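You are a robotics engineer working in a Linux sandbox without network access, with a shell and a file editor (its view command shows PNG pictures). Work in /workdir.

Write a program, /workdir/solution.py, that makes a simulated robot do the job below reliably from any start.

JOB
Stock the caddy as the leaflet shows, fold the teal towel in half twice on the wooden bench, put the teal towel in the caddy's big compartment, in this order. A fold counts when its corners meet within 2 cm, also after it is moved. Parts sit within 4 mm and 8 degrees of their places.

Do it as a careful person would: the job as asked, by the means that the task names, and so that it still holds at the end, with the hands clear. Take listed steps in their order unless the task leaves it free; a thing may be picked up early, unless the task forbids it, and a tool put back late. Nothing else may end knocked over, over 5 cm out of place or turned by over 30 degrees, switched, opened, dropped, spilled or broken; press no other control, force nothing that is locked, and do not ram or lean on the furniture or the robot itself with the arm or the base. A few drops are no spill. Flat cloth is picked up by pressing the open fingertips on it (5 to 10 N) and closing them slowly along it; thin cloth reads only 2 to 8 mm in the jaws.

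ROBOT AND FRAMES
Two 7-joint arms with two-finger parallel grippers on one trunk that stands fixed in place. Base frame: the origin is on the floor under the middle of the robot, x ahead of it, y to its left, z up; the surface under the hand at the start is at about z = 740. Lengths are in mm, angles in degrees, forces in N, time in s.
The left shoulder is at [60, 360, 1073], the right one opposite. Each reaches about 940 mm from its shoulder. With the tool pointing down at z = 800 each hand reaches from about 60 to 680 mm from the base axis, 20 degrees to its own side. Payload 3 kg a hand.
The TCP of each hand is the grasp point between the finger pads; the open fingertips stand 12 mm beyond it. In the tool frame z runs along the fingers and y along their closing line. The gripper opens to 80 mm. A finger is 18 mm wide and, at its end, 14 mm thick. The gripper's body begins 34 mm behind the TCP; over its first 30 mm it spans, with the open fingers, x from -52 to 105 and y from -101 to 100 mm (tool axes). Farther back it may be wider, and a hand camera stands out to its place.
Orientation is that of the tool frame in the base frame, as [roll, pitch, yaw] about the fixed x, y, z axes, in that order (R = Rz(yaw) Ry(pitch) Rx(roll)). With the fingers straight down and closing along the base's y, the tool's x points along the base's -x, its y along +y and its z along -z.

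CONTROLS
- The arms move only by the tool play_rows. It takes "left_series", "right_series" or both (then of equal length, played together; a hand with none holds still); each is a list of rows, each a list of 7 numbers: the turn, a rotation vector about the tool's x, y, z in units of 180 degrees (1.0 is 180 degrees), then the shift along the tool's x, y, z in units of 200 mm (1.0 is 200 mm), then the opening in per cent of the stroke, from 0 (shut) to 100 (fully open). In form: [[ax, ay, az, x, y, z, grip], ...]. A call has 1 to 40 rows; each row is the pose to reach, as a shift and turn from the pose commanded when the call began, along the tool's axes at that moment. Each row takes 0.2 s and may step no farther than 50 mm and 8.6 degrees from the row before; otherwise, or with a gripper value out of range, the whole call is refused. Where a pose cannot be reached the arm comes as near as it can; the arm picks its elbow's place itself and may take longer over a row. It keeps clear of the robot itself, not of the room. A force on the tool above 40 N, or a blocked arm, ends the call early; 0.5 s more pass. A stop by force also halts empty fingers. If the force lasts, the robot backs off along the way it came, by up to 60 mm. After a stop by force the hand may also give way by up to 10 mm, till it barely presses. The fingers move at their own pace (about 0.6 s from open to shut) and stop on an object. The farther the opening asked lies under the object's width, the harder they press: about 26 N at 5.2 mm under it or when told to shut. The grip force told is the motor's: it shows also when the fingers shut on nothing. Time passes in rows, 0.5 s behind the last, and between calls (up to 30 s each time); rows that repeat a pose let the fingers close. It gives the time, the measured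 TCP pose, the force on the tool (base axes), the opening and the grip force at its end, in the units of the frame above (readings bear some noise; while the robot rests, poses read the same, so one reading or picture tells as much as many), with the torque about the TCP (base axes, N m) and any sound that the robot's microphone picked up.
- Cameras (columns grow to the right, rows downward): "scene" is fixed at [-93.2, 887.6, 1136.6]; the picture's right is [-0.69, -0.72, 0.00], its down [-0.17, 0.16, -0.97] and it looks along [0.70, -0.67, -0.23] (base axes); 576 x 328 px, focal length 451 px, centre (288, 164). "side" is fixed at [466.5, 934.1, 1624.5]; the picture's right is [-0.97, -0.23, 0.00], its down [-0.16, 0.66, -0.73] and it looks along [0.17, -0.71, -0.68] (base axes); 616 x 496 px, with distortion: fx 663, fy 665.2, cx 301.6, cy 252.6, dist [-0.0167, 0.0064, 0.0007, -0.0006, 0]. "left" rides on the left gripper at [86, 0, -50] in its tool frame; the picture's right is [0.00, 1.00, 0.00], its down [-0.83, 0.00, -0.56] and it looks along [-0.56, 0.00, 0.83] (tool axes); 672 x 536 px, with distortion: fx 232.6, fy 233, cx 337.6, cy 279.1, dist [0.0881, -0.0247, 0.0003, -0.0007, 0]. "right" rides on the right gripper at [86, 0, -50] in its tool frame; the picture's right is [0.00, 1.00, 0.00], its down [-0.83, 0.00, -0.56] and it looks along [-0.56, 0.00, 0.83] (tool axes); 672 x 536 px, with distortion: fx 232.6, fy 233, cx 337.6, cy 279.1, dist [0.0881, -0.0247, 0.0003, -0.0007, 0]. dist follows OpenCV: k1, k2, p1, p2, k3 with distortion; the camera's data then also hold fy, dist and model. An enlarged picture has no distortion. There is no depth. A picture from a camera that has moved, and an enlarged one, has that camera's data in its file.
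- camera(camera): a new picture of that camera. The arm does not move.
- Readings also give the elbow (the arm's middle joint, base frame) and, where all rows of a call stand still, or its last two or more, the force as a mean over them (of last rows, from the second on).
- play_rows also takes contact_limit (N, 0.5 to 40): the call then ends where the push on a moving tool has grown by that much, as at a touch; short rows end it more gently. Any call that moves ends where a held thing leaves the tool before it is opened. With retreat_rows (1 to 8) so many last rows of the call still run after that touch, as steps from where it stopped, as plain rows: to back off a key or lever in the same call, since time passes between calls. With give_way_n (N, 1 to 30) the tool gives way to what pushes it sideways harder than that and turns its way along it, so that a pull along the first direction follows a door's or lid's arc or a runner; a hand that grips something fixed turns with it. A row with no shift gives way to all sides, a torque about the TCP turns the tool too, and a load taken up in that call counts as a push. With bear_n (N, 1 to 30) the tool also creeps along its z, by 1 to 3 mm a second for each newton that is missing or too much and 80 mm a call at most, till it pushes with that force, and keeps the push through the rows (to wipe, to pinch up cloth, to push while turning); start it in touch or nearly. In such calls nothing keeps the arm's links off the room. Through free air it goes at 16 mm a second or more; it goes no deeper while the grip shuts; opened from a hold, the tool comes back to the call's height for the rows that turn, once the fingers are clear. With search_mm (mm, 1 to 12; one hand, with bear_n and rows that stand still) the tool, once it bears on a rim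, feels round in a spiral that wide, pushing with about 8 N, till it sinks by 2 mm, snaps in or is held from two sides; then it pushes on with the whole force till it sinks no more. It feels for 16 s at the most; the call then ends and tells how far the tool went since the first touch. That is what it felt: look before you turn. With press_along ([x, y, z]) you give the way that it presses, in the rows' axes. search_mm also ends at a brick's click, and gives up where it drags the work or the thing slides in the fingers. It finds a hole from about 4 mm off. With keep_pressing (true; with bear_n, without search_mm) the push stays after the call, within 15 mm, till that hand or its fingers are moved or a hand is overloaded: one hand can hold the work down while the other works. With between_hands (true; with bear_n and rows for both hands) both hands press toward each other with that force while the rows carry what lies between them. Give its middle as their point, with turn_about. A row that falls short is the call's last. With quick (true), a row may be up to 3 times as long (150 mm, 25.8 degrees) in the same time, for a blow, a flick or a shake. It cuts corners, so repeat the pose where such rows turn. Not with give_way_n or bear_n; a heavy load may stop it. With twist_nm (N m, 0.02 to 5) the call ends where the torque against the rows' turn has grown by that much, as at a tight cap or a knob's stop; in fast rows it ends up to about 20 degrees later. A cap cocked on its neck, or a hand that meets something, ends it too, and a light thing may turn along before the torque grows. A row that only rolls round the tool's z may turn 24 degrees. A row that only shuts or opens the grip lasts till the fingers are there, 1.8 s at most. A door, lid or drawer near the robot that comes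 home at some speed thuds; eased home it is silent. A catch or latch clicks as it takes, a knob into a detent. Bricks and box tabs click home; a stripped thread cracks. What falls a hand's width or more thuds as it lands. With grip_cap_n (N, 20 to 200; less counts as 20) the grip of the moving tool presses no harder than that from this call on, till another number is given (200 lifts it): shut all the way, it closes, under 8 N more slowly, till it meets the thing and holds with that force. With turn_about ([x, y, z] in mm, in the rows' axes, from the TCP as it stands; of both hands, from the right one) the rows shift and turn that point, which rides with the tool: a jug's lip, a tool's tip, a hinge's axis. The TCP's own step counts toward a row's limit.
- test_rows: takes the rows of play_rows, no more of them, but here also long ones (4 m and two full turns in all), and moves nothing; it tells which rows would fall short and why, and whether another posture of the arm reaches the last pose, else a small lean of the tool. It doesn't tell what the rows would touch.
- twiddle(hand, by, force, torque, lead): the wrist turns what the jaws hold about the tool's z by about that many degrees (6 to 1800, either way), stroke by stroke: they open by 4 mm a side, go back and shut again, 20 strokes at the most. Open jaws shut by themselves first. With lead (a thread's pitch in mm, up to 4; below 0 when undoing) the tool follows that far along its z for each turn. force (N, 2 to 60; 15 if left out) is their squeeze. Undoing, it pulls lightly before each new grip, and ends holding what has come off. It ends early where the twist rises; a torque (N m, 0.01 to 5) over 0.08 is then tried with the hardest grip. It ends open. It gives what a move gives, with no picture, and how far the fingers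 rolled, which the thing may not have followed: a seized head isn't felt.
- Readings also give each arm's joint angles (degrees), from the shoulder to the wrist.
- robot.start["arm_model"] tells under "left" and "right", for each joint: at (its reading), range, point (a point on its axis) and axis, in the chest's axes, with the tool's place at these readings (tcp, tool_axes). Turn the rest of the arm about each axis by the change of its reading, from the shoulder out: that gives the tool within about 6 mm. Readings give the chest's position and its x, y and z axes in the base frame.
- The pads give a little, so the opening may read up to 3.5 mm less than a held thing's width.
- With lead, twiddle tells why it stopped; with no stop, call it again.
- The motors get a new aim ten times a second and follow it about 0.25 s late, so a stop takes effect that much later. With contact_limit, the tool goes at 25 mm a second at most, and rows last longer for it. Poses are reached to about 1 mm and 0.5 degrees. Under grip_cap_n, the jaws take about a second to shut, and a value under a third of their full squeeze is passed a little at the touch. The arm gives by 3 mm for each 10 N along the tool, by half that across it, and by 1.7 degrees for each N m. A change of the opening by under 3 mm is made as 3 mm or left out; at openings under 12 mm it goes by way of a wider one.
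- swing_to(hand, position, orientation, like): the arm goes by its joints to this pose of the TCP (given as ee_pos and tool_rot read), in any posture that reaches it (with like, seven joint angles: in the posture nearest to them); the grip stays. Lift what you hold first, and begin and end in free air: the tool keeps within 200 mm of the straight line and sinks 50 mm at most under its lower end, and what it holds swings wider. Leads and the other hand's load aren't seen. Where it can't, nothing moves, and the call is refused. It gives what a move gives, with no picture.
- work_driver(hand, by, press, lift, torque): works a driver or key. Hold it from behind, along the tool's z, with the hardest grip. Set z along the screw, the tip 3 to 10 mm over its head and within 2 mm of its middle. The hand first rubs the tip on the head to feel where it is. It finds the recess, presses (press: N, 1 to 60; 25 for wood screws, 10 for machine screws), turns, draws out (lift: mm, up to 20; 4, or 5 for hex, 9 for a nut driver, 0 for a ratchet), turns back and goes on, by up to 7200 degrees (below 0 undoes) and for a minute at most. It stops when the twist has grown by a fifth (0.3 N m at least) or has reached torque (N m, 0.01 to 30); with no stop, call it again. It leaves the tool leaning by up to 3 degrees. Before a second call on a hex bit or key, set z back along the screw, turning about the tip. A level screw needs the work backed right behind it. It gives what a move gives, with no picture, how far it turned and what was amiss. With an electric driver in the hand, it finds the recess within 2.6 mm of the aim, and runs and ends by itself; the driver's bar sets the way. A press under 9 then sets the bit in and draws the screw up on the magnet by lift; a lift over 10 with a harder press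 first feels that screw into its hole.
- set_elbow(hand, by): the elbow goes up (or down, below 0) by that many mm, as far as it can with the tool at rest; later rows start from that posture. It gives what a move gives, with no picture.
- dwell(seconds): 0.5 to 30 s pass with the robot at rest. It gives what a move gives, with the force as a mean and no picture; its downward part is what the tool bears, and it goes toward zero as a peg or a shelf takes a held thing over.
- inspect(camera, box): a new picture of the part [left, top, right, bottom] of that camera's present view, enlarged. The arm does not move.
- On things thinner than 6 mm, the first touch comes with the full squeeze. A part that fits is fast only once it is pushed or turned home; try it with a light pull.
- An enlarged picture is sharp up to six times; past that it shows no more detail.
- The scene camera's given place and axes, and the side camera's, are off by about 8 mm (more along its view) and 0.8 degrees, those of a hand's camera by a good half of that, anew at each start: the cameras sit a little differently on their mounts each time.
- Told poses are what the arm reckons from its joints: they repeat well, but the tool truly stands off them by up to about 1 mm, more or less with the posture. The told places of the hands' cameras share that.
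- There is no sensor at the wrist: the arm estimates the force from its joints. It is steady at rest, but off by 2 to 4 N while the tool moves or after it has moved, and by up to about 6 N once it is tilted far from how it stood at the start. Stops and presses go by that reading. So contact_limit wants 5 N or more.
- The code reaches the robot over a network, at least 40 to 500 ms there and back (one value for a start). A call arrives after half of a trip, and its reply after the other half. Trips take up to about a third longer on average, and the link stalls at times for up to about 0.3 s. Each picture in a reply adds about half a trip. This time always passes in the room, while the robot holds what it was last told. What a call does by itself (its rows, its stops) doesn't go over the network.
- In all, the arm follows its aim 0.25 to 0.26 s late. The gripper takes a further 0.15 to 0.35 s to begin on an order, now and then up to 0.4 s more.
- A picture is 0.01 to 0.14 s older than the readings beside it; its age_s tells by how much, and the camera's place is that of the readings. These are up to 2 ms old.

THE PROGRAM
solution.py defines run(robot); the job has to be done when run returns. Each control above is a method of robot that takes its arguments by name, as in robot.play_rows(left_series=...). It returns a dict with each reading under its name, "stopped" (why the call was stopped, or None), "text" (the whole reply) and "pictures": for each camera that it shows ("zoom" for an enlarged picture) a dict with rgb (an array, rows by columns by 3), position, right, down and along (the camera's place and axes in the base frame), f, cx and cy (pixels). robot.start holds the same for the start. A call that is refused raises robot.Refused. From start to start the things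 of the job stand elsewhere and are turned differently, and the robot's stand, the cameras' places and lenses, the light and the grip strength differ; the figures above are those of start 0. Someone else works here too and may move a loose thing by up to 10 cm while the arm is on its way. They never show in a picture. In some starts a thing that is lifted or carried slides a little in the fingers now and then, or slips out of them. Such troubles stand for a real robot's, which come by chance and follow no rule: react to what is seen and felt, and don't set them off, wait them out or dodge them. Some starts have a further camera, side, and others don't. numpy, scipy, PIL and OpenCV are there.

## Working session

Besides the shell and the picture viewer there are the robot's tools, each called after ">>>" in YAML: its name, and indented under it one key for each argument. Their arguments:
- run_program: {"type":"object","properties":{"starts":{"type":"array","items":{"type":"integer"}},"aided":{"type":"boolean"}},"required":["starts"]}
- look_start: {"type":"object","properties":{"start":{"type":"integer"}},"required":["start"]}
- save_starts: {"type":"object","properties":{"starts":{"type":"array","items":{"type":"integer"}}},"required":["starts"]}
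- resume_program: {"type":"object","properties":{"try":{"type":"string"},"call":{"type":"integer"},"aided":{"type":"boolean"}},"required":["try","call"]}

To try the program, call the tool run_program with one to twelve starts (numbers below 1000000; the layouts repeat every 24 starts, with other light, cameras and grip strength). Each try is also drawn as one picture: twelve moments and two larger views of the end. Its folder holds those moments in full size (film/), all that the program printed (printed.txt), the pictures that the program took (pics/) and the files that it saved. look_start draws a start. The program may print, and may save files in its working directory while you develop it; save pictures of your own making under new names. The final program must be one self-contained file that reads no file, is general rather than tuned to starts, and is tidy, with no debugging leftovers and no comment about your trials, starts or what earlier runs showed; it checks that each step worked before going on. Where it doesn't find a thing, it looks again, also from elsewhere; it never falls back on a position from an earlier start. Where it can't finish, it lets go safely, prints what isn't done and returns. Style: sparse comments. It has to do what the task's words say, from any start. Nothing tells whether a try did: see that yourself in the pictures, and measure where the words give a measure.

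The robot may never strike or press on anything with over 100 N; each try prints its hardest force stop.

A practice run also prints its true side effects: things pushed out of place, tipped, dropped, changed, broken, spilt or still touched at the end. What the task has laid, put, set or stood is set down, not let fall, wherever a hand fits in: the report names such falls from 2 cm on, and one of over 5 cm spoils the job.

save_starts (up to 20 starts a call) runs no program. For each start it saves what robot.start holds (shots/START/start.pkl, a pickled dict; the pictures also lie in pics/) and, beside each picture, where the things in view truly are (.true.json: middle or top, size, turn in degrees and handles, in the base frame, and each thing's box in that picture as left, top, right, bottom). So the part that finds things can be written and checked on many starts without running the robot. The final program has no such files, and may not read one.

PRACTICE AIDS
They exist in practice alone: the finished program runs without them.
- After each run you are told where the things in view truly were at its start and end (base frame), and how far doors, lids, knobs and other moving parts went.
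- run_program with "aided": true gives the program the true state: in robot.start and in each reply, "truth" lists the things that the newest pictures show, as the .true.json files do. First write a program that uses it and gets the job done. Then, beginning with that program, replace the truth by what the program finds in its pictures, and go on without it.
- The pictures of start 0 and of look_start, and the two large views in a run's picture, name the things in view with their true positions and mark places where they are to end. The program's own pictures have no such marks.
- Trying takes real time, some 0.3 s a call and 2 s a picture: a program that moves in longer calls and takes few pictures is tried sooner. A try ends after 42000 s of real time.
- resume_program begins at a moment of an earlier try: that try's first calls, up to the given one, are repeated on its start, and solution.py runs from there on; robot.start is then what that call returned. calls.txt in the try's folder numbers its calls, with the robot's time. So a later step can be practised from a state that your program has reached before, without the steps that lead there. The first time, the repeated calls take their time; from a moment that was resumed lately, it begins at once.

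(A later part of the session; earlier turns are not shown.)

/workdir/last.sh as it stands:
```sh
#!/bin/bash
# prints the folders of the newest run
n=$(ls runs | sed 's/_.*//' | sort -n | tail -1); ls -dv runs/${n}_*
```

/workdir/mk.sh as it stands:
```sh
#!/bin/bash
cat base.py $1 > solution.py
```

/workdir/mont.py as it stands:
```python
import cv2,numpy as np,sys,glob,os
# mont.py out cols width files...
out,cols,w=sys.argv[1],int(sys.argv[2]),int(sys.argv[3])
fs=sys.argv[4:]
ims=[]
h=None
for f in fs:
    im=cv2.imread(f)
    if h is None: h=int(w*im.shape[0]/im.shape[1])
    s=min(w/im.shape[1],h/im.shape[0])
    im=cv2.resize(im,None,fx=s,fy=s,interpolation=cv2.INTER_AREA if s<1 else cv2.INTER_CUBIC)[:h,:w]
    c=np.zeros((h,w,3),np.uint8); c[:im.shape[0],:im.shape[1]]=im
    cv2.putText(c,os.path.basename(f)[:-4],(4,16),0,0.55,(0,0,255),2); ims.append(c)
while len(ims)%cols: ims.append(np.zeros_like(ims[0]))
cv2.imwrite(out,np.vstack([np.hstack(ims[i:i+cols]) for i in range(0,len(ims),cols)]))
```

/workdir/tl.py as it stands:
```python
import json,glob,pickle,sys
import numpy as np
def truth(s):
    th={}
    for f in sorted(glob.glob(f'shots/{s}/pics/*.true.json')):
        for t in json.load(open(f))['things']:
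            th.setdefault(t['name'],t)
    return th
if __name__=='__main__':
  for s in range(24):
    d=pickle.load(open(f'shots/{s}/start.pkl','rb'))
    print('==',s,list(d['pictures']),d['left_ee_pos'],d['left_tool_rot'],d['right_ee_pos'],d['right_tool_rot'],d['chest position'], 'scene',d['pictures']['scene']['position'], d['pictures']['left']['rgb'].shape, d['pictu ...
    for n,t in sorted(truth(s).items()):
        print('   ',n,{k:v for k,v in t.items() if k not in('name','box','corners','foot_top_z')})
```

View /workdir/pics/a.jpg

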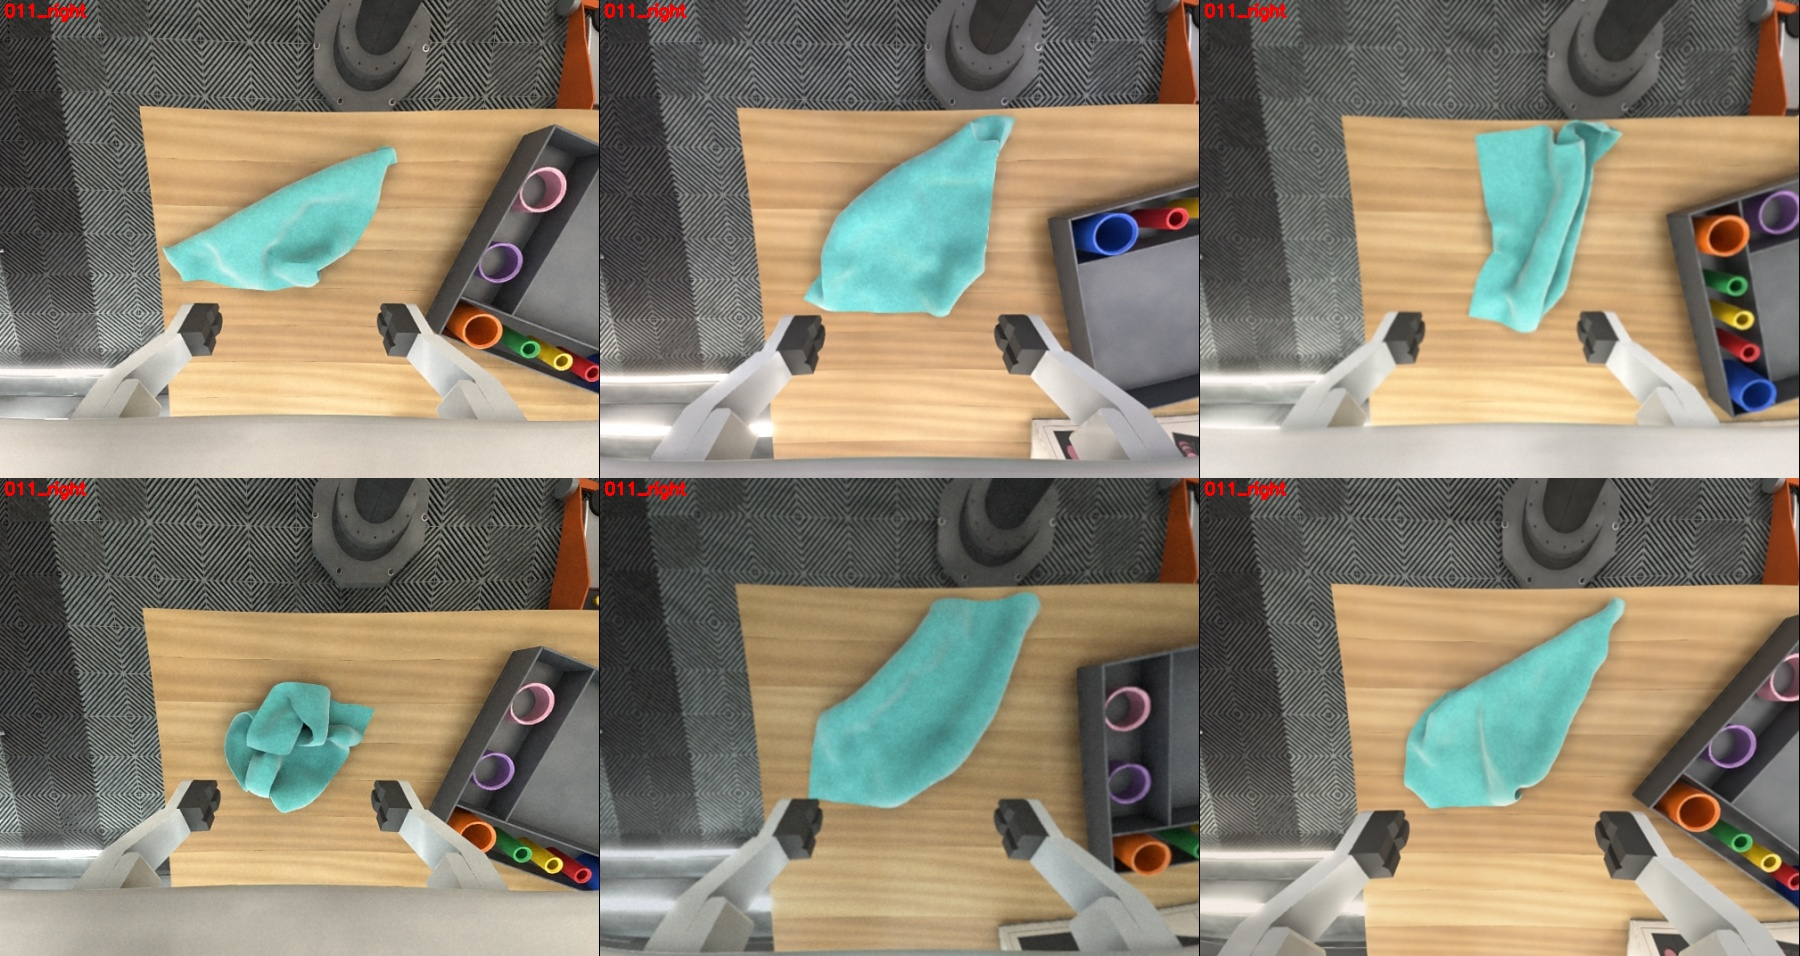

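```bash
cd /workdir
cat > base.py <<'E'
import numpy as np, cv2, pickle, time, builtins
from scipy.spatial.transform import Rotation as Rot
T0=time.time()
_LOG=open('log.txt','w')
def print(*a): builtins.print(*a,file=_LOG,flush=True)
def rpy(a): return Rot.from_euler('xyz', a, degrees=True).as_matrix()
def Rz(a): return Rot.from_euler('z', a, degrees=True).as_matrix()
def Ry(a): return Rot.from_euler('y', a, degrees=True).as_matrix()
def Rx(a): return Rot.from_euler('x', a, degrees=True).as_matrix()
DOWN = np.diag([-1.0, 1.0, -1.0])
def tool(yaw,tilt=0): return Rz(yaw)@Ry(-tilt)@DOWN
def az(u): return np.degrees(np.arctan2(u[1],u[0]))
def unit(u): return np.array(u,float)/np.linalg.norm(u)
def P(xy,z): return np.array([xy[0],xy[1],z],float)
def tr(r,name): return [t for t in r['truth'] if t['name']==name][0]
L,Rr='left','right'
class Bot:
    def __init__(s, robot):
        s.r = robot; s.last = robot.start
        if 'left_ee_pos' not in s.last: s.last=robot.dwell(seconds=0.5)
        s.g = {h: (100*s.last[h+'_width']/80 if s.last[h+'_width']>12 else 0) for h in (L,Rr)}
        s.g = {h:min(100,v) for h,v in s.g.items()}
        s.sunk={L:0,Rr:0}
    def pose(s,h): return np.array(s.last[h+'_ee_pos'], float)-[0,0,s.sunk[h]], rpy(s.last[h+'_tool_rot'])
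    def move(s,ways,step=35,astep=7.5,**kw):
        """ways: {hand:[(p,R,g),...]} same number of waypoints"""
        cur={h:(*s.pose(h),s.g[h]) for h in ways}; out={h:[] for h in ways}
        for k in range(len(next(iter(ways.values())))):
            nx={}; n=1
            for h,w in ways.items():
                q=w[k] if isinstance(w[k],tuple) else (w[k],)
                q=tuple(q)+(None,)*(3-len(q))
                nx[h]=tuple(c if x is None else x for x,c in zip(q,cur[h]))
                nx[h]=(np.array(nx[h][0],float),)+nx[h][1:]
                n=max(n,np.linalg.norm(nx[h][0]-cur[h][0])/step,np.degrees(Rot.from_matrix(cur[h][1].T@nx[h][1]).magnitude())/astep)
            n=int(np.ceil(n))
            for h in ways:
                p0,R0,_=cur[h]; p,R,g=nx[h]; rv=Rot.from_matrix(R0.T@R).as_rotvec()
                out[h]+=[(p0+(p-p0)*i/n,R0@Rot.from_rotvec(rv*i/n).as_matrix(),g) for i in range(1,n+1)]
            cur=nx
        N=len(next(iter(out.values())))
        for i in range(0,N,40):
            a={}
            for h,v in out.items():
                p0,R0=s.pose(h)
                a[h+'_series']=[[float(x) for x in (*(Rot.from_matrix(R0.T@R).as_rotvec()/np.pi),*(R0.T@(p-p0)/200),g)] for p,R,g in v[i:i+40]]
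                s.g[h]=v[i:i+40][-1][2]
            s.last=s.r.play_rows(**a,**kw)
            for h in out: s.sunk[h]=0.35*kw.get('bear_n',0)
            if s.last['stopped']:
                print('STOP',s.last['stopped']); break
        for h in ways:
            e=s.pose(h)[0]-cur[h][0]
            if np.linalg.norm(e)>8 and not kw: print('SHORT',h,np.round(cur[h][0]),np.round(e),s.last[h+'_joint angles'])
        return s.last
    def go(s,h,*w,**kw): return s.move({h:list(w)},**kw)
    def truth(s,cam='side',tag=''):
        r=s.r.camera(camera=cam)
        for t in r['truth']:
            if t['name']=='teal towel':
                print('TRUTH',tag,np.array(t['own_corners']).astype(int).tolist(),'top',t['top_z'],'open',t['lies_open'],'w',s.last['left_width'],s.last['right_width'],'t',s.last['t']); return np.array(t['own_corners']),np.array(t['centre'])
        print('no truth',tag)
    def pinch(s,h,p,R,g=60,force=7,n=8,z0=800):
        s.go(h,(P(p,z0),R,g),step=45)
        s.go(h,(P(p,757),R,g),step=22)
        r=s.go(h,*[(None,None,x) for x in [g,g]+list(np.linspace(g,0,n+1)[1:])],bear_n=force,press_along=[float(x) for x in R.T@[0,0,-1]])
        print('pinch',h,np.round(p[:2]),'z',r[h+'_ee_pos'][2],'w',r[h+'_width'],'gf',r[h+'_grasp_force'],'t',r['t'])
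        return r[h+'_width']
    def look(s,c,tag=''):
        p=s.pose(Rr)[0]
        s.go(Rr,(P(p,max(p[2],830)),),(P([c[0]+10,c[1]],950),tool(0,-25),100),step=45)
        return s.truth(Rr,tag)
E
cat > p4.py <<'E'
def run(robot):
    b=Bot(robot)
    t=tr(robot.start,'teal towel'); be=tr(robot.start,'wooden bench')['top']
    x0,y0=be[0]-405,be[1]-615
    c=np.array(t['own_corners'][3]); m=np.array(t['centre'])
    u=unit((m-c)[:2])
    for d,g in ((35,55),(50,70)):
        p=c[:2]+u*d
        if b.pinch(Rr,p,tool(az(u)),g=g)>1: break
        b.go(Rr,(P(p,800),None,70))
    N=np.array([x0+45,y0+330]); u=unit([1,-1])
    # hanging opening faces the way of the drag
    R=tool(az(u)+180-360)
    R=tool(az(u))
    b.go(Rr,P(p,800),(P(m,1000),),(P(N,1170),R),step=40)
    b.go(Rr,P(N-u*10,1125),(P(N+u*120,1040),tool(az(u),5)),(P(N+u*330,800),tool(az(u),15)),step=30)
    b.go(L,(P(N-u*20,1000),tool(az(u),15)),(P(N-u*20,900),),step=45)
    cs,m=b.truth(L,'kite')
    pr=b.pose(Rr)[0]
    u=unit((pr-cs[1])[:2]); p=cs[1][:2]+u*35
    b.pinch(L,p,tool(az(u),15))
    u=unit([1,-1]); v=np.array([-1,-1])/2**.5
    A=N+[30,0]; B=A+u*320
    b.move({L:[P(p,800),(P(A+v*130,1000),tool(az(u),15))],Rr:[P(pr,830),P(B+v*130,1000)]},step=30)
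    b.truth('side','hang'); b.truth(L)
    b.move({L:[P(A+v*170,940),P(A+v*100,870),P(A,770)],Rr:[P(B+v*170,940),P(B+v*100,870),P(B,770)]},step=25)
    b.move({L:[(None,None,60)]*3,Rr:[(None,None,60)]*3})
    b.go(L,P(A,850),P(A-u*200,1000),step=45)
    b.look((A+B)/2,'tri')
E
./mk.sh p4.py
cat > show.sh <<'E'
#!/bin/bash
# show.sh cols width pattern n : last n pictures matching pattern of each newest run
for d in $(./last.sh); do echo "== $d"; cut -c1-220 $d/log.txt | tail -${5:-30}; done
python3 mont.py pics/a.jpg $1 $2 $(for d in $(./last.sh); do ls $d/pics/*.png | grep -v /000_ | grep -E "$3" | tail -$4; done)
E
chmod +x show.sh
```

```text
(no output)
```

>>> run_program:
  starts: [0,9,14,18]
  aided: true

```text
start 0: the program ran to its end; ended at 50 s after 22 calls; force stops 0; side effects: none; picture: runs/007_start0/film.png
truly, at the start (base frame, mm): grey caddy middle [726.0, 94.0, 762.0], turned -110.0 degrees; green brush middle [652.0, 425.0, 758.0], turned -90.0 degrees; red brush middle [652.0, 385.0, 758.0], turned -90.0 degrees; yellow brush middle [652.0, 345.0, 758.0], turned -90.0 degrees; orange bottle middle [858.0, 419.0, 805.0], turned -90.0 degrees; blue bottle middle [858.0, 351.0, 805.0], turned -90.0 degrees; purple jar middle [784.0, 349.0, 768.0], turned -90.0 degrees; pink jar middle [784.0, 421.0, 768.0], turned -90.0 degrees; teal towel middle [691.0, -304.0, 759.0], its own corners [[695.0, -267.0, 742.0], [781.0, -342.0, 741.0], [719.0, -344.0, 783.0], [552.0, -250.0, 741.0]], 34% lying open; wooden bench top [930.0, 150.0, 740.0], turned -90.0 degrees; caddy's big compartment top [712.0, 136.0, 744.0], turned -110.0 degrees
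truly, at the end (base frame, mm): grey caddy middle [726.0, 94.0, 762.0], turned -110.0 degrees; green brush middle [652.0, 425.0, 758.0], turned -90.0 degrees; red brush middle [652.0, 385.0, 758.0], turned -90.0 degrees; yellow brush middle [652.0, 345.0, 758.0], turned -90.0 degrees; orange bottle middle [858.0, 419.0, 805.0], turned -90.0 degrees; blue bottle middle [858.0, 351.0, 805.0], turned -90.0 degrees; purple jar middle [784.0, 349.0, 768.0], turned -90.0 degrees; pink jar middle [784.0, 421.0, 768.0], turned -90.0 degrees; teal towel middle [762.0, -453.0, 742.0], its own corners [[772.0, -496.0, 698.0], [718.0, -368.0, 743.0], [746.0, -418.0, 743.0], [810.0, -328.0, 741.0]], 35% lying open; wooden bench top [930.0, 150.0, 740.0], turned -90.0 degrees; caddy's big compartment top [712.0, 136.0, 744.0], turned -110.0 degrees

start 9: the program ran to its end; ended at 44 s after 18 calls; force stops 0; side effects: none; picture: runs/007_start9/film.png
truly, at the start (base frame, mm): grey caddy middle [795.0, 101.0, 762.0], turned -110.0 degrees; green brush middle [702.0, 425.0, 758.0], turned -90.0 degrees; red brush middle [702.0, 385.0, 758.0], turned -90.0 degrees; yellow brush middle [702.0, 345.0, 758.0], turned -90.0 degrees; orange bottle middle [916.0, 526.0, 801.0], turned 66.0 degrees; blue bottle middle [908.0, 351.0, 805.0], turned -90.0 degrees; purple jar middle [834.0, 349.0, 768.0], turned -90.0 degrees; pink jar middle [834.0, 421.0, 768.0], turned -90.0 degrees; teal towel middle [753.0, -281.0, 761.0], its own corners [[775.0, -280.0, 741.0], [816.0, -344.0, 756.0], [765.0, -334.0, 781.0], [689.0, -170.0, 741.0]], 28% lying open; wooden bench top [980.0, 150.0, 740.0], turned -90.0 degrees; caddy's big compartment top [780.0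, 144.0, 744.0], turned -110.0 degrees; white drying tray middle [780.0, 385.0, 749.0], turned -90.0 degrees
truly, at the end (base frame, mm): grey caddy middle [795.0, 101.0, 762.0], turned -110.0 degrees; green brush middle [702.0, 425.0, 758.0], turned -90.0 degrees; red brush middle [702.0, 385.0, 758.0], turned -90.0 degrees; yellow brush middle [702.0, 345.0, 758.0], turned -90.0 degrees; orange bottle middle [916.0, 526.0, 801.0], turned 66.0 degrees; blue bottle middle [908.0, 351.0, 805.0], turned -90.0 degrees; purple jar middle [834.0, 349.0, 768.0], turned -90.0 degrees; pink jar middle [834.0, 421.0, 768.0], turned -90.0 degrees; teal towel middle [811.0, -436.0, 756.0], its own corners [[794.0, -398.0, 745.0], [785.0, -424.0, 741.0], [770.0, -402.0, 752.0], [884.0, -332.0, 741.0]], 25% lying open; wooden bench top [980.0, 150.0, 740.0], turned -90.0 degrees; caddy's big compartment top [780.0, 144.0, 744.0], turned -110.0 degrees

start 14: the program ran to its end; ended at 45 s after 18 calls; force stops 0; side effects: none; picture: runs/007_start14/film.png
truly, at the start (base frame, mm): grey caddy middle [720.0, 16.0, 762.0], turned -79.0 degrees; green brush middle [652.0, 325.0, 758.0], turned -90.0 degrees; red brush middle [652.0, 285.0, 758.0], turned -90.0 degrees; yellow brush middle [652.0, 245.0, 758.0], turned -90.0 degrees; orange bottle middle [887.0, 391.0, 801.0], turned 49.0 degrees; blue bottle middle [858.0, 251.0, 805.0], turned -90.0 degrees; purple jar middle [784.0, 249.0, 768.0], turned -90.0 degrees; pink jar middle [784.0, 321.0, 768.0], turned -90.0 degrees; teal towel middle [744.0, -402.0, 759.0], its own corners [[762.0, -409.0, 741.0], [774.0, -503.0, 741.0], [735.0, -454.0, 781.0], [688.0, -275.0, 741.0]], 31%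 lying open; wooden bench top [930.0, 50.0, 740.0], turned -90.0 degrees; caddy's big compartment top [686.0, 45.0, 744.0], turned -79.0 degrees; white drying tray middle [730.0, 285.0, 749.0], turned -90.0 degrees
truly, at the end (base frame, mm): grey caddy middle [720.0, 16.0, 762.0], turned -79.0 degrees; green brush middle [652.0, 325.0, 758.0], turned -90.0 degrees; red brush middle [652.0, 285.0, 758.0], turned -90.0 degrees; yellow brush middle [652.0, 245.0, 758.0], turned -90.0 degrees; orange bottle middle [887.0, 391.0, 801.0], turned 49.0 degrees; blue bottle middle [858.0, 251.0, 805.0], turned -90.0 degrees; purple jar middle [784.0, 249.0, 768.0], turned -90.0 degrees; pink jar middle [784.0, 321.0, 768.0], turned -90.0 degrees; teal towel middle [756.0, -533.0, 741.0], its own corners [[803.0, -576.0, 714.0], [699.0, -525.0, 741.0], [761.0, -481.0, 741.0], [824.0, -429.0, 741.0]], 30% lying open; wooden bench top [930.0, 50.0, 740.0], turned -90.0 degrees; caddy's big compartment top [686.0, 45.0, 744.0], turned -79.0 degrees

start 18: the program ran to its end; ended at 39 s after 18 calls; force stops 0; side effects: none; picture: runs/007_start18/film.png
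truly, at the start (base frame, mm): grey caddy middle [738.0, -57.0, 762.0], turned 124.0 degrees; green brush middle [652.0, 275.0, 758.0], turned -90.0 degrees; red brush middle [652.0, 235.0, 758.0], turned -90.0 degrees; yellow brush middle [652.0, 195.0, 758.0], turned -90.0 degrees; orange bottle middle [839.0, 383.0, 801.0], turned 124.0 degrees; blue bottle middle [858.0, 201.0, 805.0], turned -90.0 degrees; purple jar middle [784.0, 199.0, 768.0], turned -90.0 degrees; pink jar middle [784.0, 271.0, 768.0], turned -90.0 degrees; teal towel middle [714.0, -494.0, 761.0], its own corners [[724.0, -475.0, 741.0], [806.0, -534.0, 741.0], [747.0, -526.0, 787.0], [582.0, -446.0, 741.0]], 31% lying open; wooden bench top [930.0, 0.0, 740.0], turned -90.0 degrees; caddy's big compartment top [780.0, -71.0, 744.0], turned 124.0 degrees; white drying tray middle [730.0, 235.0, 749.0], turned -90.0 degrees
truly, at the end (base frame, mm): grey caddy middle [738.0, -57.0, 762.0], turned 124.0 degrees; green brush middle [652.0, 275.0, 758.0], turned -90.0 degrees; red brush middle [652.0, 235.0, 758.0], turned -90.0 degrees; yellow brush middle [652.0, 195.0, 758.0], turned -90.0 degrees; orange bottle middle [839.0, 383.0, 801.0], turned 124.0 degrees; blue bottle middle [858.0, 201.0, 805.0], turned -90.0 degrees; purple jar middle [784.0, 199.0, 768.0], turned -90.0 degrees; pink jar middle [784.0, 271.0, 768.0], turned -90.0 degrees; teal towel middle [758.0, -527.0, 751.0], its own corners [[738.0, -467.0, 742.0], [759.0, -381.0, 749.0], [698.0, -449.0, 760.0], [684.0, -570.0, 755.0]], 37% lying open; wooden bench top [930.0, 0.0, 740.0], turned -90.0 degrees; caddy's big compartment top [780.0, -71.0, 744.0], turned 124.0 degrees
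```

```bash
cd /workdir; ./show.sh 4 450 . 4
```

```text
== runs/007_start0
pinch right [ 585. -263.] z 754.2 w 0.0 gf 20.3 t 7.9
pinch right [ 599. -268.] z 754.1 w 2.7 gf 26.0 t 17.1
TRUTH kite [[771, -278, 763], [676, -231, 741], [691, -235, 742], [779, -332, 772]] top 812.0 open 0.35 w 79.9 2.5 t 30.4
SHORT left [ 700. -257.  800.] [-52.  50.  36.] [24.2, 65.1, 32.2, 62.9, -37.7, 45.8, 13.4]
SHORT left [ 700. -257.  757.] [-49.  47.  75.] [24.8, 66.4, 32.1, 61.0, -37.5, 46.3, 12.9]
pinch left [ 700. -257.] z 818.9 w 0.0 gf 19.8 t 35.6
SHORT left [ 508. -227. 1000.] [ 145.   16. -182.] [25.7, 68.7, 31.5, 58.5, -37.4, 46.1, 12.4]
SHORT right [ 734. -453. 1000.] [  71.   84. -189.] [6.0, 49.9, -6.7, 85.9, -10.8, 34.4, 55.6]
TRUTH hang [[770, -278, 761], [676, -231, 741], [691, -235, 742], [779, -332, 778]] top 821.0 open 0.35 w 0.0 2.5 t 36.4
TRUTH  [[770, -278, 761], [676, -231, 741], [691, -235, 742], [780, -332, 778]] top 821.0 open 0.35 w 0.0 2.5 t 36.4
TRUTH tri [[772, -496, 698], [718, -368, 743], [746, -418, 743], [810, -328, 741]] top 781.0 open 0.35 w 47.9 79.9 t 49.5
== runs/007_start9
pinch right [ 706. -200.] z 754.1 w 2.0 gf 42.5 t 11.0
TRUTH kite [[765, -255, 745], [777, -293, 741], [736, -256, 762], [848, -349, 758]] top 806.0 open 0.27 w 80.0 2.0 t 23.2
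SHORT left [ 802. -317.  800.] [-127.  127.   65.] [33.4, 60.1, 13.7, 60.7, -14.7, 45.8, 3.3]
SHORT left [ 802. -317.  757.] [-127.  127.  108.] [33.4, 60.1, 13.7, 60.9, -14.7, 45.5, 3.3]
pinch left [ 802. -317.] z 849.5 w 0.0 gf 32.6 t 29.0
SHORT left [ 558. -227. 1000.] [ 125.   28. -153.] [34.6, 65.6, 13.4, 53.1, -14.5, 47.6, 2.7]
SHORT right [ 784. -453. 1000.] [  69.   87. -196.] [7.1, 60.6, -9.0, 67.2, -4.5, 42.6, 51.3]
TRUTH hang [[765, -255, 745], [777, -293, 741], [736, -256, 762], [849, -349, 762]] top 810.0 open 0.27 w 0.0 2.0 t 30.0
TRUTH  [[765, -255, 745], [777, -293, 741], [736, -256, 762], [849, -349, 762]] top 810.0 open 0.27 w 0.0 2.0 t 30.0
SHORT right [ 773. -248.  950.] [ 18. -21. -22.] [5.5, 70.0, 3.7, 25.1, -1.3, 102.5, 15.4]
TRUTH tri [[794, -398, 745], [785, -424, 741], [770, -402, 752], [884, -332, 741]] top 792.0 open 0.25 w 48.2 80.0 t 43.6
== runs/007_start14
pinch right [ 702. -307.] z 754.7 w 4.3 gf 9.8 t 13.2
TRUTH kite [[771, -376, 763], [687, -401, 741], [705, -344, 741], [776, -452, 779]] top 815.0 open 0.35 w 80.0 3.1 t 25.4
SHORT left [ 718. -418.  800.] [-103.  126.   63.] [47.2, 80.2, 12.2, 23.2, -16.1, 62.6, 14.5]
SHORT left [ 718. -418.  757.] [-102.  126.  106.] [47.1, 79.8, 12.2, 24.0, -16.2, 62.2, 14.7]
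pinch left [ 718. -418.] z 850.9 w 0.0 gf 27.6 t 31.1
SHORT left [ 508. -327. 1000.] [ 106.   35. -150.] [46.8, 79.3, 12.1, 26.6, -16.4, 60.0, 15.1]
SHORT right [ 734. -553. 1000.] [  71.   86. -195.] [0.0, 51.6, -8.7, 84.5, -5.1, 32.9, 44.1]
TRUTH hang [[771, -376, 763], [687, -401, 741], [705, -344, 741], [776, -453, 784]] top 820.0 open 0.35 w 0.0 3.1 t 32.1
TRUTH  [[771, -376, 763], [687, -401, 741], [705, -344, 741], [776, -453, 784]] top 820.0 open 0.35 w 0.0 3.1 t 32.1
TRUTH tri [[803, -576, 714], [699, -525, 741], [761, -481, 741], [824, -429, 741]] top 789.0 open 0.3 w 47.7 80.0 t 44.9
== runs/007_start18
pinch right [ 615. -458.] z 753.8 w 4.1 gf 4.7 t 11.2
TRUTH kite [[723, -411, 745], [708, -370, 741], [688, -404, 747], [792, -487, 783]] top 808.0 open 0.29 w 79.9 4.1 t 22.9
SHORT left [ 727. -399.  800.] [-125.   95.   73.] [47.0, 78.2, 14.9, 25.7, -16.7, 61.9, 5.9]
SHORT left [ 727. -399.  757.] [-125.   95.  114.] [47.5, 79.6, 14.6, 23.4, -16.4, 62.7, 5.6]
pinch left [ 727. -399.] z 849.6 w 0.0 gf 21.9 t 28.1
SHORT left [ 508. -377. 1000.] [  94.   73. -150.] [47.0, 79.6, 14.4, 26.6, -16.6, 59.5, 6.0]
SHORT right [ 734. -603. 1000.] [  69.   85. -196.] [-6.1, 52.5, -6.2, 82.7, -6.8, 33.1, 40.9]
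TRUTH hang [[723, -411, 745], [708, -370, 741], [688, -404, 747], [791, -487, 788]] top 813.0 open 0.29 w 0.0 4.1 t 28.9
TRUTH  [[723, -411, 745], [708, -370, 741], [688, -404, 747], [791, -487, 788]] top 813.0 open 0.29 w 0.0 4.1 t 28.9
SHORT left [ 600. -285.  770.] [-54. -62. 120.] [53.0, 76.0, 10.7, 26.8, -13.6, 62.7, 10.5]
SHORT right [ 826. -511.  770.] [-78. -70. 110.] [-11.7, 38.1, -6.0, 96.5, -6.3, 32.8, 33.9]
TRUTH tri [[738, -467, 742], [759, -381, 749], [698, -449, 760], [684, -570, 755]] top 793.0 open 0.37 w 47.7 79.9 t 38.9
```

View /workdir/pics/a.jpg

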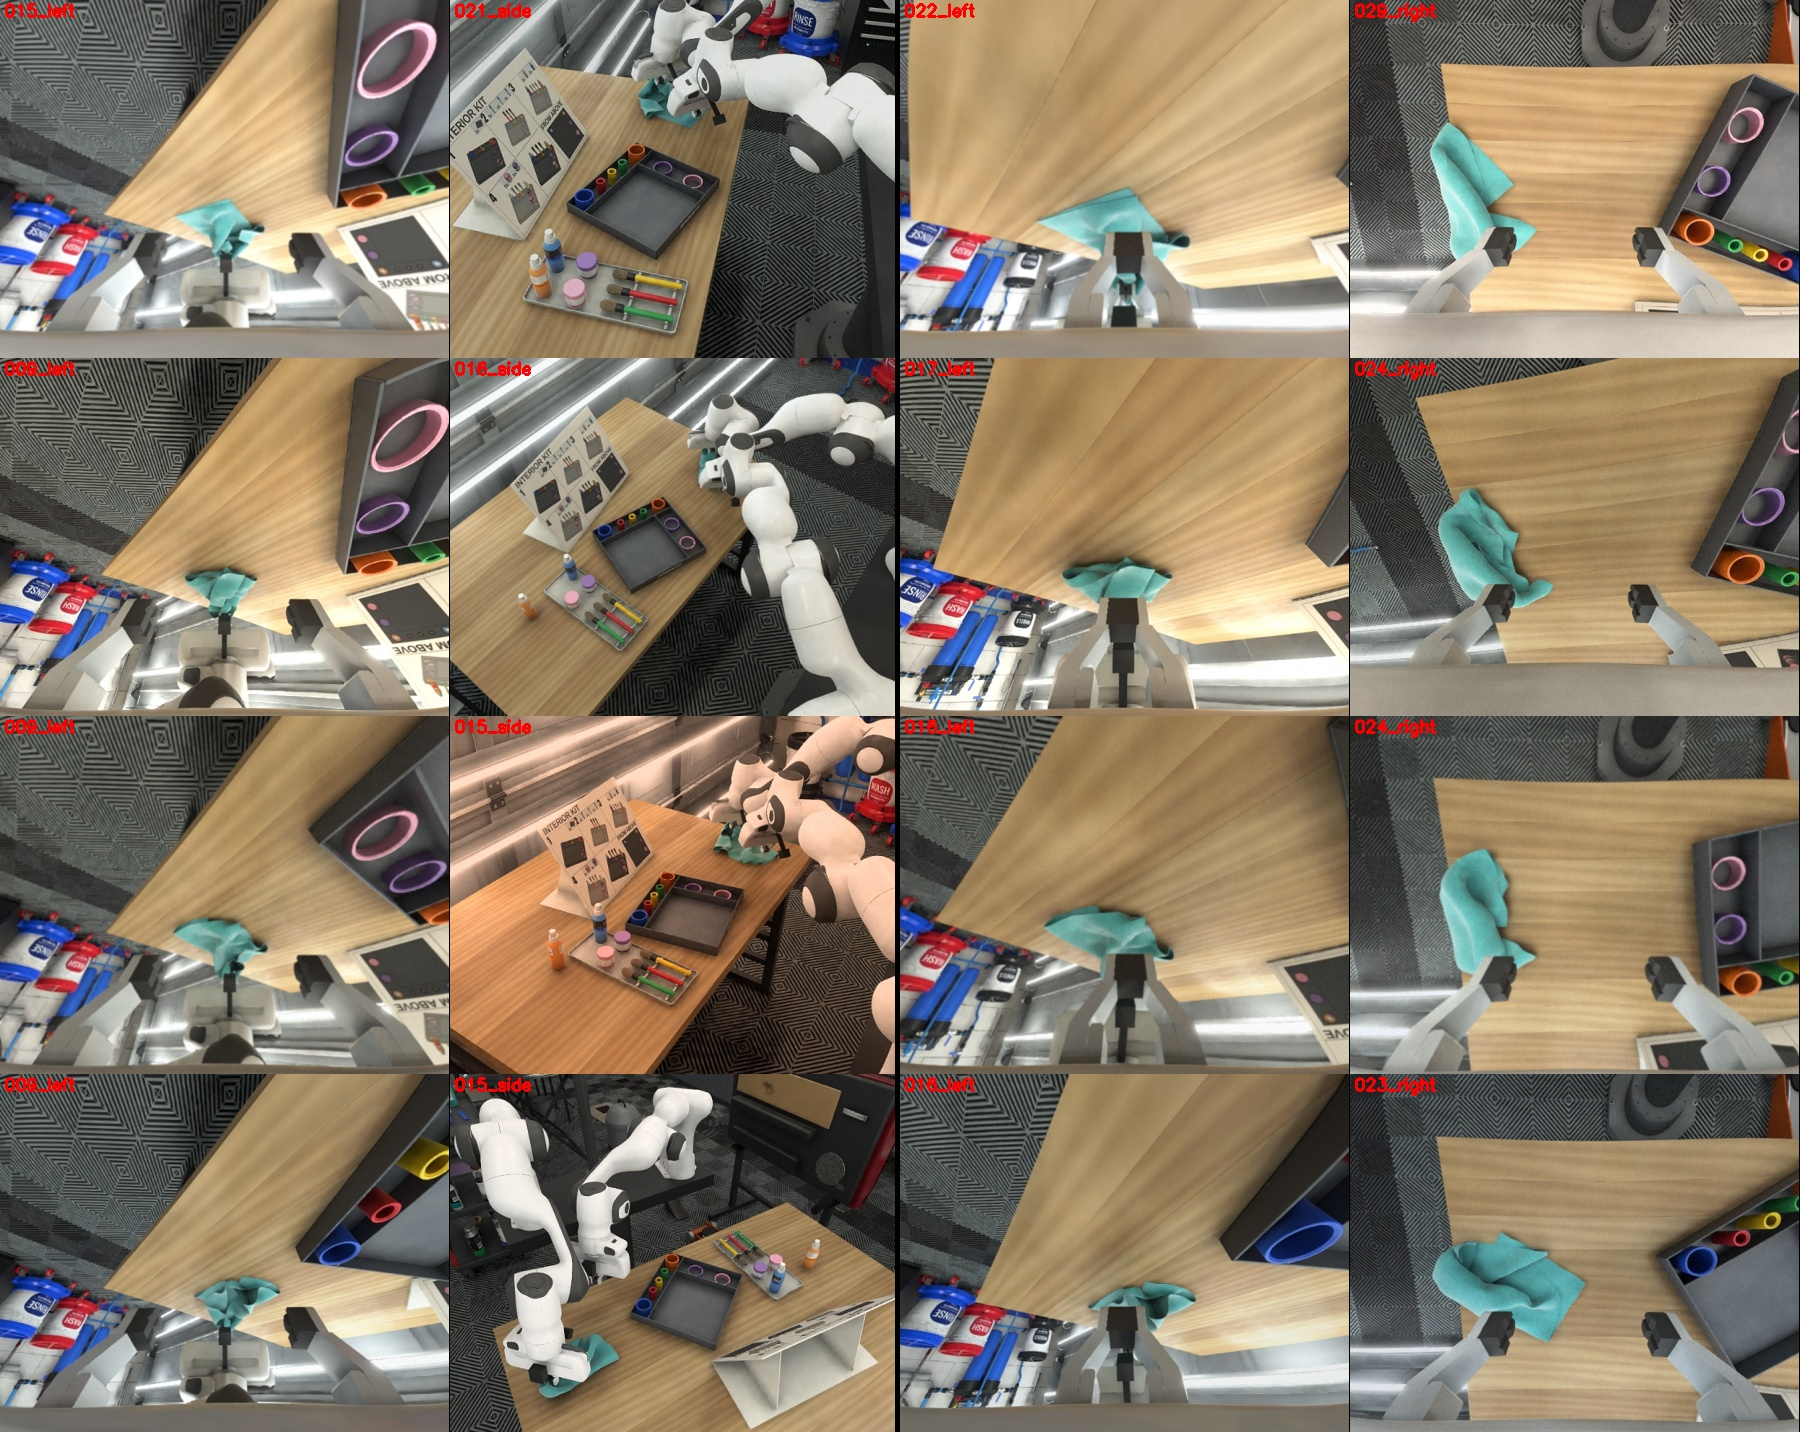

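```bash
cd /workdir; cat > p4.py <<'E'
def run(robot):
    b=Bot(robot)
    t=tr(robot.start,'teal towel'); be=tr(robot.start,'wooden bench')['top']
    x0,y0=be[0]-405,be[1]-615
    c=np.array(t['own_corners'][3]); m=np.array(t['centre'])
    u=unit((m-c)[:2])
    for d,g in ((40,70),(55,80)):
        p=c[:2]+u*d
        if b.pinch(Rr,p,tool(az(u)),g=g)>1: break
        b.go(Rr,(P(p,800),None,70))
    N=np.array([x0+90,y0+300]); u=unit([1,-1])
    b.go(Rr,P(p,800),(P(m,1000),),(P(N,1270),tool(az(u)+90,0)),step=40)
    RL=tool(-50,70); w=RL[:,2]
    b.go(L,(P(N,960)-w*220,RL),step=45)
    cs,m=b.truth(L,'hang')
    tip=cs[np.argmin(cs[:,2])]; g=tip+unit(m-tip)*24
    b.go(L,g-w*90,g+w*3,step=30)
    b.truth(L,'at')
    b.go(L,*[(None,None,0)]*4)
    v=np.array([-1,-1])/2**.5
    D=np.linalg.norm(b.pose(L)[0]-b.pose(Rr)[0]); print('D',D,b.last['left_width'])
    A=np.array([x0+65,y0+340]); B=A+u*(D-5)
    M=(A+B)/2+v*120
    wl=[];wr=[]
    M0=(b.pose(L)[0]+b.pose(Rr)[0])/2
    for k in (1,2,3,4):
        a=np.radians(90-22.5*k); d=np.array([*(u*np.cos(a)),np.sin(a)])*(D/2-(10 if k<4 else 2))
        c=M0+(P(M,1010)-M0)*k/4
        wl.append((c-d,tool(-50+5*k/4,70-50*k/4))); wr.append((c+d,tool(az(u)+90+90*k/4)))
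    b.move({L:wl,Rr:wr},step=30)
    b.truth('side','stretch'); b.truth(L)
    b.move({L:[P(A+v*150,950),(P(A+v*80,880),tool(-45,15)),P(A,775)],Rr:[P(B+v*150,950),P(B+v*80,880),P(B,775)]},step=25)
    b.move({L:[(None,None,60)]*3,Rr:[(None,None,60)]*3})
    b.go(L,P(A,850),P(A-u*200,1000),step=45)
    p=b.pose(Rr)[0]
    b.go(Rr,P(p,850),(P(p,900),tool(60)))
    b.look((A+B)/2+v*50,'tri')
E
./mk.sh p4.py
```

```text
(no output)
```

>>> run_program:
  starts: [0,9,14,18]
  aided: true

```text
start 0: the program ran to its end; ended at 42 s after 18 calls; force stops 0; side effects: none; picture: runs/008_start0/film.png
truly, at the start (base frame, mm): grey caddy middle [726.0, 94.0, 762.0], turned -110.0 degrees; green brush middle [652.0, 425.0, 758.0], turned -90.0 degrees; red brush middle [652.0, 385.0, 758.0], turned -90.0 degrees; yellow brush middle [652.0, 345.0, 758.0], turned -90.0 degrees; orange bottle middle [858.0, 419.0, 805.0], turned -90.0 degrees; blue bottle middle [858.0, 351.0, 805.0], turned -90.0 degrees; purple jar middle [784.0, 349.0, 768.0], turned -90.0 degrees; pink jar middle [784.0, 421.0, 768.0], turned -90.0 degrees; teal towel middle [691.0, -304.0, 759.0], its own corners [[695.0, -267.0, 742.0], [781.0, -342.0, 741.0], [719.0, -344.0, 783.0], [552.0, -250.0, 741.0]], 34% lying open; wooden bench top [930.0, 150.0, 740.0], turned -90.0 degrees; caddy's big compartment top [712.0, 136.0, 744.0], turned -110.0 degrees
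truly, at the end (base frame, mm): grey caddy middle [726.0, 94.0, 762.0], turned -110.0 degrees; green brush middle [652.0, 425.0, 758.0], turned -90.0 degrees; red brush middle [652.0, 385.0, 758.0], turned -90.0 degrees; yellow brush middle [652.0, 345.0, 758.0], turned -90.0 degrees; orange bottle middle [858.0, 419.0, 805.0], turned -90.0 degrees; blue bottle middle [858.0, 351.0, 805.0], turned -90.0 degrees; purple jar middle [784.0, 349.0, 768.0], turned -90.0 degrees; pink jar middle [784.0, 421.0, 768.0], turned -90.0 degrees; teal towel middle [692.0, -260.0, 750.0], its own corners [[631.0, -299.0, 742.0], [614.0, -81.0, 748.0], [599.0, -349.0, 741.0], [850.0, -370.0, 745.0]], 43% lying open; wooden bench top [930.0, 150.0, 740.0], turned -90.0 degrees; caddy's big compartment top [712.0, 136.0, 744.0], turned -110.0 degrees

start 9: the program ran to its end; ended at 44 s after 18 calls; force stops 0; side effects: none; picture: runs/008_start9/film.png
truly, at the start (base frame, mm): grey caddy middle [795.0, 101.0, 762.0], turned -110.0 degrees; green brush middle [702.0, 425.0, 758.0], turned -90.0 degrees; red brush middle [702.0, 385.0, 758.0], turned -90.0 degrees; yellow brush middle [702.0, 345.0, 758.0], turned -90.0 degrees; orange bottle middle [916.0, 526.0, 801.0], turned 66.0 degrees; blue bottle middle [908.0, 351.0, 805.0], turned -90.0 degrees; purple jar middle [834.0, 349.0, 768.0], turned -90.0 degrees; pink jar middle [834.0, 421.0, 768.0], turned -90.0 degrees; teal towel middle [753.0, -281.0, 761.0], its own corners [[775.0, -280.0, 741.0], [816.0, -344.0, 756.0], [765.0, -334.0, 781.0], [689.0, -170.0, 741.0]], 28% lying open; wooden bench top [980.0, 150.0, 740.0], turned -90.0 degrees; caddy's big compartment top [780.0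, 144.0, 744.0], turned -110.0 degrees; white drying tray middle [780.0, 385.0, 749.0], turned -90.0 degrees
truly, at the end (base frame, mm): grey caddy middle [795.0, 101.0, 762.0], turned -110.0 degrees; green brush middle [702.0, 425.0, 758.0], turned -90.0 degrees; red brush middle [702.0, 385.0, 758.0], turned -90.0 degrees; yellow brush middle [702.0, 345.0, 758.0], turned -90.0 degrees; orange bottle middle [916.0, 526.0, 801.0], turned 66.0 degrees; blue bottle middle [908.0, 351.0, 805.0], turned -90.0 degrees; purple jar middle [834.0, 349.0, 768.0], turned -90.0 degrees; pink jar middle [834.0, 421.0, 768.0], turned -90.0 degrees; teal towel middle [781.0, -377.0, 753.0], its own corners [[747.0, -439.0, 746.0], [795.0, -296.0, 741.0], [801.0, -505.0, 725.0], [881.0, -372.0, 741.0]], 27% lying open; caddy's big compartment top [780.0, 144.0, 744.0], turned -110.0 degrees

start 14: the program ran to its end; ended at 49 s after 18 calls; force stops 0; side effects: none; picture: runs/008_start14/film.png
truly, at the start (base frame, mm): grey caddy middle [720.0, 16.0, 762.0], turned -79.0 degrees; green brush middle [652.0, 325.0, 758.0], turned -90.0 degrees; red brush middle [652.0, 285.0, 758.0], turned -90.0 degrees; yellow brush middle [652.0, 245.0, 758.0], turned -90.0 degrees; orange bottle middle [887.0, 391.0, 801.0], turned 49.0 degrees; blue bottle middle [858.0, 251.0, 805.0], turned -90.0 degrees; purple jar middle [784.0, 249.0, 768.0], turned -90.0 degrees; pink jar middle [784.0, 321.0, 768.0], turned -90.0 degrees; teal towel middle [744.0, -402.0, 759.0], its own corners [[762.0, -409.0, 741.0], [774.0, -503.0, 741.0], [735.0, -454.0, 781.0], [688.0, -275.0, 741.0]], 31% lying open; wooden bench top [930.0, 50.0, 740.0], turned -90.0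 degrees; caddy's big compartment top [686.0, 45.0, 744.0], turned -79.0 degrees; white drying tray middle [730.0, 285.0, 749.0], turned -90.0 degrees
truly, at the end (base frame, mm): grey caddy middle [720.0, 16.0, 762.0], turned -79.0 degrees; green brush middle [652.0, 325.0, 758.0], turned -90.0 degrees; red brush middle [652.0, 285.0, 758.0], turned -90.0 degrees; yellow brush middle [652.0, 245.0, 758.0], turned -90.0 degrees; orange bottle middle [887.0, 391.0, 801.0], turned 49.0 degrees; blue bottle middle [858.0, 251.0, 805.0], turned -90.0 degrees; purple jar middle [784.0, 249.0, 768.0], turned -90.0 degrees; pink jar middle [784.0, 321.0, 768.0], turned -90.0 degrees; teal towel middle [691.0, -353.0, 749.0], its own corners [[604.0, -405.0, 743.0], [581.0, -186.0, 741.0], [593.0, -475.0, 741.0], [845.0, -464.0, 755.0]], 55% lying open; wooden bench top [930.0, 50.0, 740.0], turned -90.0 degrees; caddy's big compartment top [686.0, 45.0, 744.0], turned -79.0 degrees

start 18: the program ran to its end; ended at 39 s after 18 calls; force stops 0; side effects: none; picture: runs/008_start18/film.png
truly, at the start (base frame, mm): grey caddy middle [738.0, -57.0, 762.0], turned 124.0 degrees; green brush middle [652.0, 275.0, 758.0], turned -90.0 degrees; red brush middle [652.0, 235.0, 758.0], turned -90.0 degrees; yellow brush middle [652.0, 195.0, 758.0], turned -90.0 degrees; orange bottle middle [839.0, 383.0, 801.0], turned 124.0 degrees; blue bottle middle [858.0, 201.0, 805.0], turned -90.0 degrees; purple jar middle [784.0, 199.0, 768.0], turned -90.0 degrees; pink jar middle [784.0, 271.0, 768.0], turned -90.0 degrees; teal towel middle [714.0, -494.0, 761.0], its own corners [[724.0, -475.0, 741.0], [806.0, -534.0, 741.0], [747.0, -526.0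, 787.0], [582.0, -446.0, 741.0]], 31% lying open; wooden bench top [930.0, 0.0, 740.0], turned -90.0 degrees; caddy's big compartment top [780.0, -71.0, 744.0], turned 124.0 degrees; white drying tray middle [730.0, 235.0, 749.0], turned -90.0 degrees
truly, at the end (base frame, mm): grey caddy middle [738.0, -57.0, 762.0], turned 124.0 degrees; green brush middle [652.0, 275.0, 758.0], turned -90.0 degrees; red brush middle [652.0, 235.0, 758.0], turned -90.0 degrees; yellow brush middle [652.0, 195.0, 758.0], turned -90.0 degrees; orange bottle middle [839.0, 383.0, 801.0], turned 124.0 degrees; blue bottle middle [858.0, 201.0, 805.0], turned -90.0 degrees; purple jar middle [784.0, 199.0, 768.0], turned -90.0 degrees; pink jar middle [784.0, 271.0, 768.0], turned -90.0 degrees; teal towel middle [680.0, -414.0, 750.0], its own corners [[620.0, -461.0, 742.0], [584.0, -256.0, 741.0], [581.0, -507.0, 741.0], [855.0, -482.0, 758.0]], 44% lying open; wooden bench top [930.0, 0.0, 740.0], turned -90.0 degrees; caddy's big compartment top [780.0, -71.0, 744.0], turned 124.0 degrees
```

```bash
cd /workdir; ./show.sh 5 390 . 5
```

```text
== runs/008_start0
pinch right [ 589. -264.] z 756.5 w 7.6 gf 23.2 t 7.7
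TRUTH hang [[635, -143, 1046], [688, -169, 924], [591, -158, 1012], [588, -187, 1233]] top 1266.0 open 0.19 w 79.9 2.7 t 16.3
TRUTH at [[635, -144, 1046], [691, -170, 924], [590, -157, 1012], [588, -187, 1233]] top 1266.0 open 0.19 w 79.9 2.7 t 19.4
D 328.10926533702144 2.0
TRUTH stretch [[601, -327, 848], [498, -203, 986], [620, -327, 790], [747, -462, 966]] top 1034.0 open 0.22 w 2.0 2.5 t 27.6
TRUTH  [[617, -310, 852], [498, -203, 986], [627, -321, 789], [747, -462, 966]] top 1034.0 open 0.22 w 2.0 2.5 t 27.6
TRUTH tri [[631, -299, 742], [614, -81, 748], [599, -349, 741], [850, -370, 745]] top 780.0 open 0.43 w 47.9 79.9 t 41.4
== runs/008_start9
pinch right [ 709. -205.] z 754.0 w 2.3 gf 42.5 t 9.6
TRUTH hang [[663, -152, 1030], [756, -146, 936], [650, -207, 1030], [670, -173, 1218]] top 1267.0 open 0.16 w 80.0 2.1 t 18.3
TRUTH at [[664, -161, 1029], [757, -205, 940], [638, -194, 1029], [667, -172, 1217]] top 1267.0 open 0.15 w 80.0 2.1 t 21.6
D 320.20794805875767 0.0
TRUTH stretch [[761, -434, 771], [793, -296, 741], [810, -458, 773], [785, -431, 961]] top 1010.0 open 0.19 w 0.0 2.2 t 28.3
TRUTH  [[762, -432, 771], [793, -296, 741], [815, -445, 773], [786, -431, 961]] top 1010.0 open 0.19 w 0.0 2.2 t 28.3
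TRUTH tri [[747, -439, 746], [795, -296, 741], [801, -505, 725], [881, -372, 741]] top 786.0 open 0.27 w 48.4 79.7 t 43.4
== runs/008_start14
pinch right [ 704. -312.] z 754.9 w 2.8 gf 35.1 t 13.1
TRUTH hang [[618, -229, 1068], [679, -266, 949], [597, -229, 1032], [593, -300, 1250]] top 1284.0 open 0.16 w 80.0 2.5 t 23.8
TRUTH at [[622, -230, 1068], [685, -269, 949], [596, -228, 1032], [593, -300, 1250]] top 1284.0 open 0.16 w 80.0 2.5 t 26.8
D 303.94636039933107 1.9
TRUTH stretch [[590, -412, 856], [496, -302, 989], [616, -453, 802], [747, -540, 988]] top 1040.0 open 0.2 w 1.9 2.5 t 33.5
TRUTH  [[585, -417, 858], [496, -302, 989], [607, -461, 804], [747, -540, 988]] top 1040.0 open 0.21 w 1.9 2.5 t 33.5
TRUTH tri [[604, -405, 743], [581, -186, 741], [593, -475, 741], [845, -464, 755]] top 781.0 open 0.55 w 48.0 80.0 t 48.9
== runs/008_start18
pinch right [ 620. -460.] z 753.6 w 2.6 gf 29.1 t 6.8
TRUTH hang [[586, -283, 1083], [652, -268, 954], [621, -306, 1020], [587, -350, 1261]] top 1281.0 open 0.18 w 79.9 2.6 t 16.1
TRUTH at [[582, -287, 1083], [659, -273, 954], [620, -305, 1020], [588, -350, 1261]] top 1281.0 open 0.17 w 79.9 2.6 t 18.6
D 298.4568645549972 1.9
TRUTH stretch [[606, -475, 854], [498, -350, 990], [610, -482, 793], [752, -584, 1002]] top 1038.0 open 0.23 w 1.9 2.6 t 24.6
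TRUTH  [[608, -474, 853], [498, -350, 990], [612, -479, 792], [751, -584, 1002]] top 1038.0 open 0.23 w 1.9 2.6 t 24.6
TRUTH tri [[620, -461, 742], [584, -256, 741], [581, -507, 741], [855, -482, 758]] top 780.0 open 0.44 w 47.4 79.9 t 38.4
```

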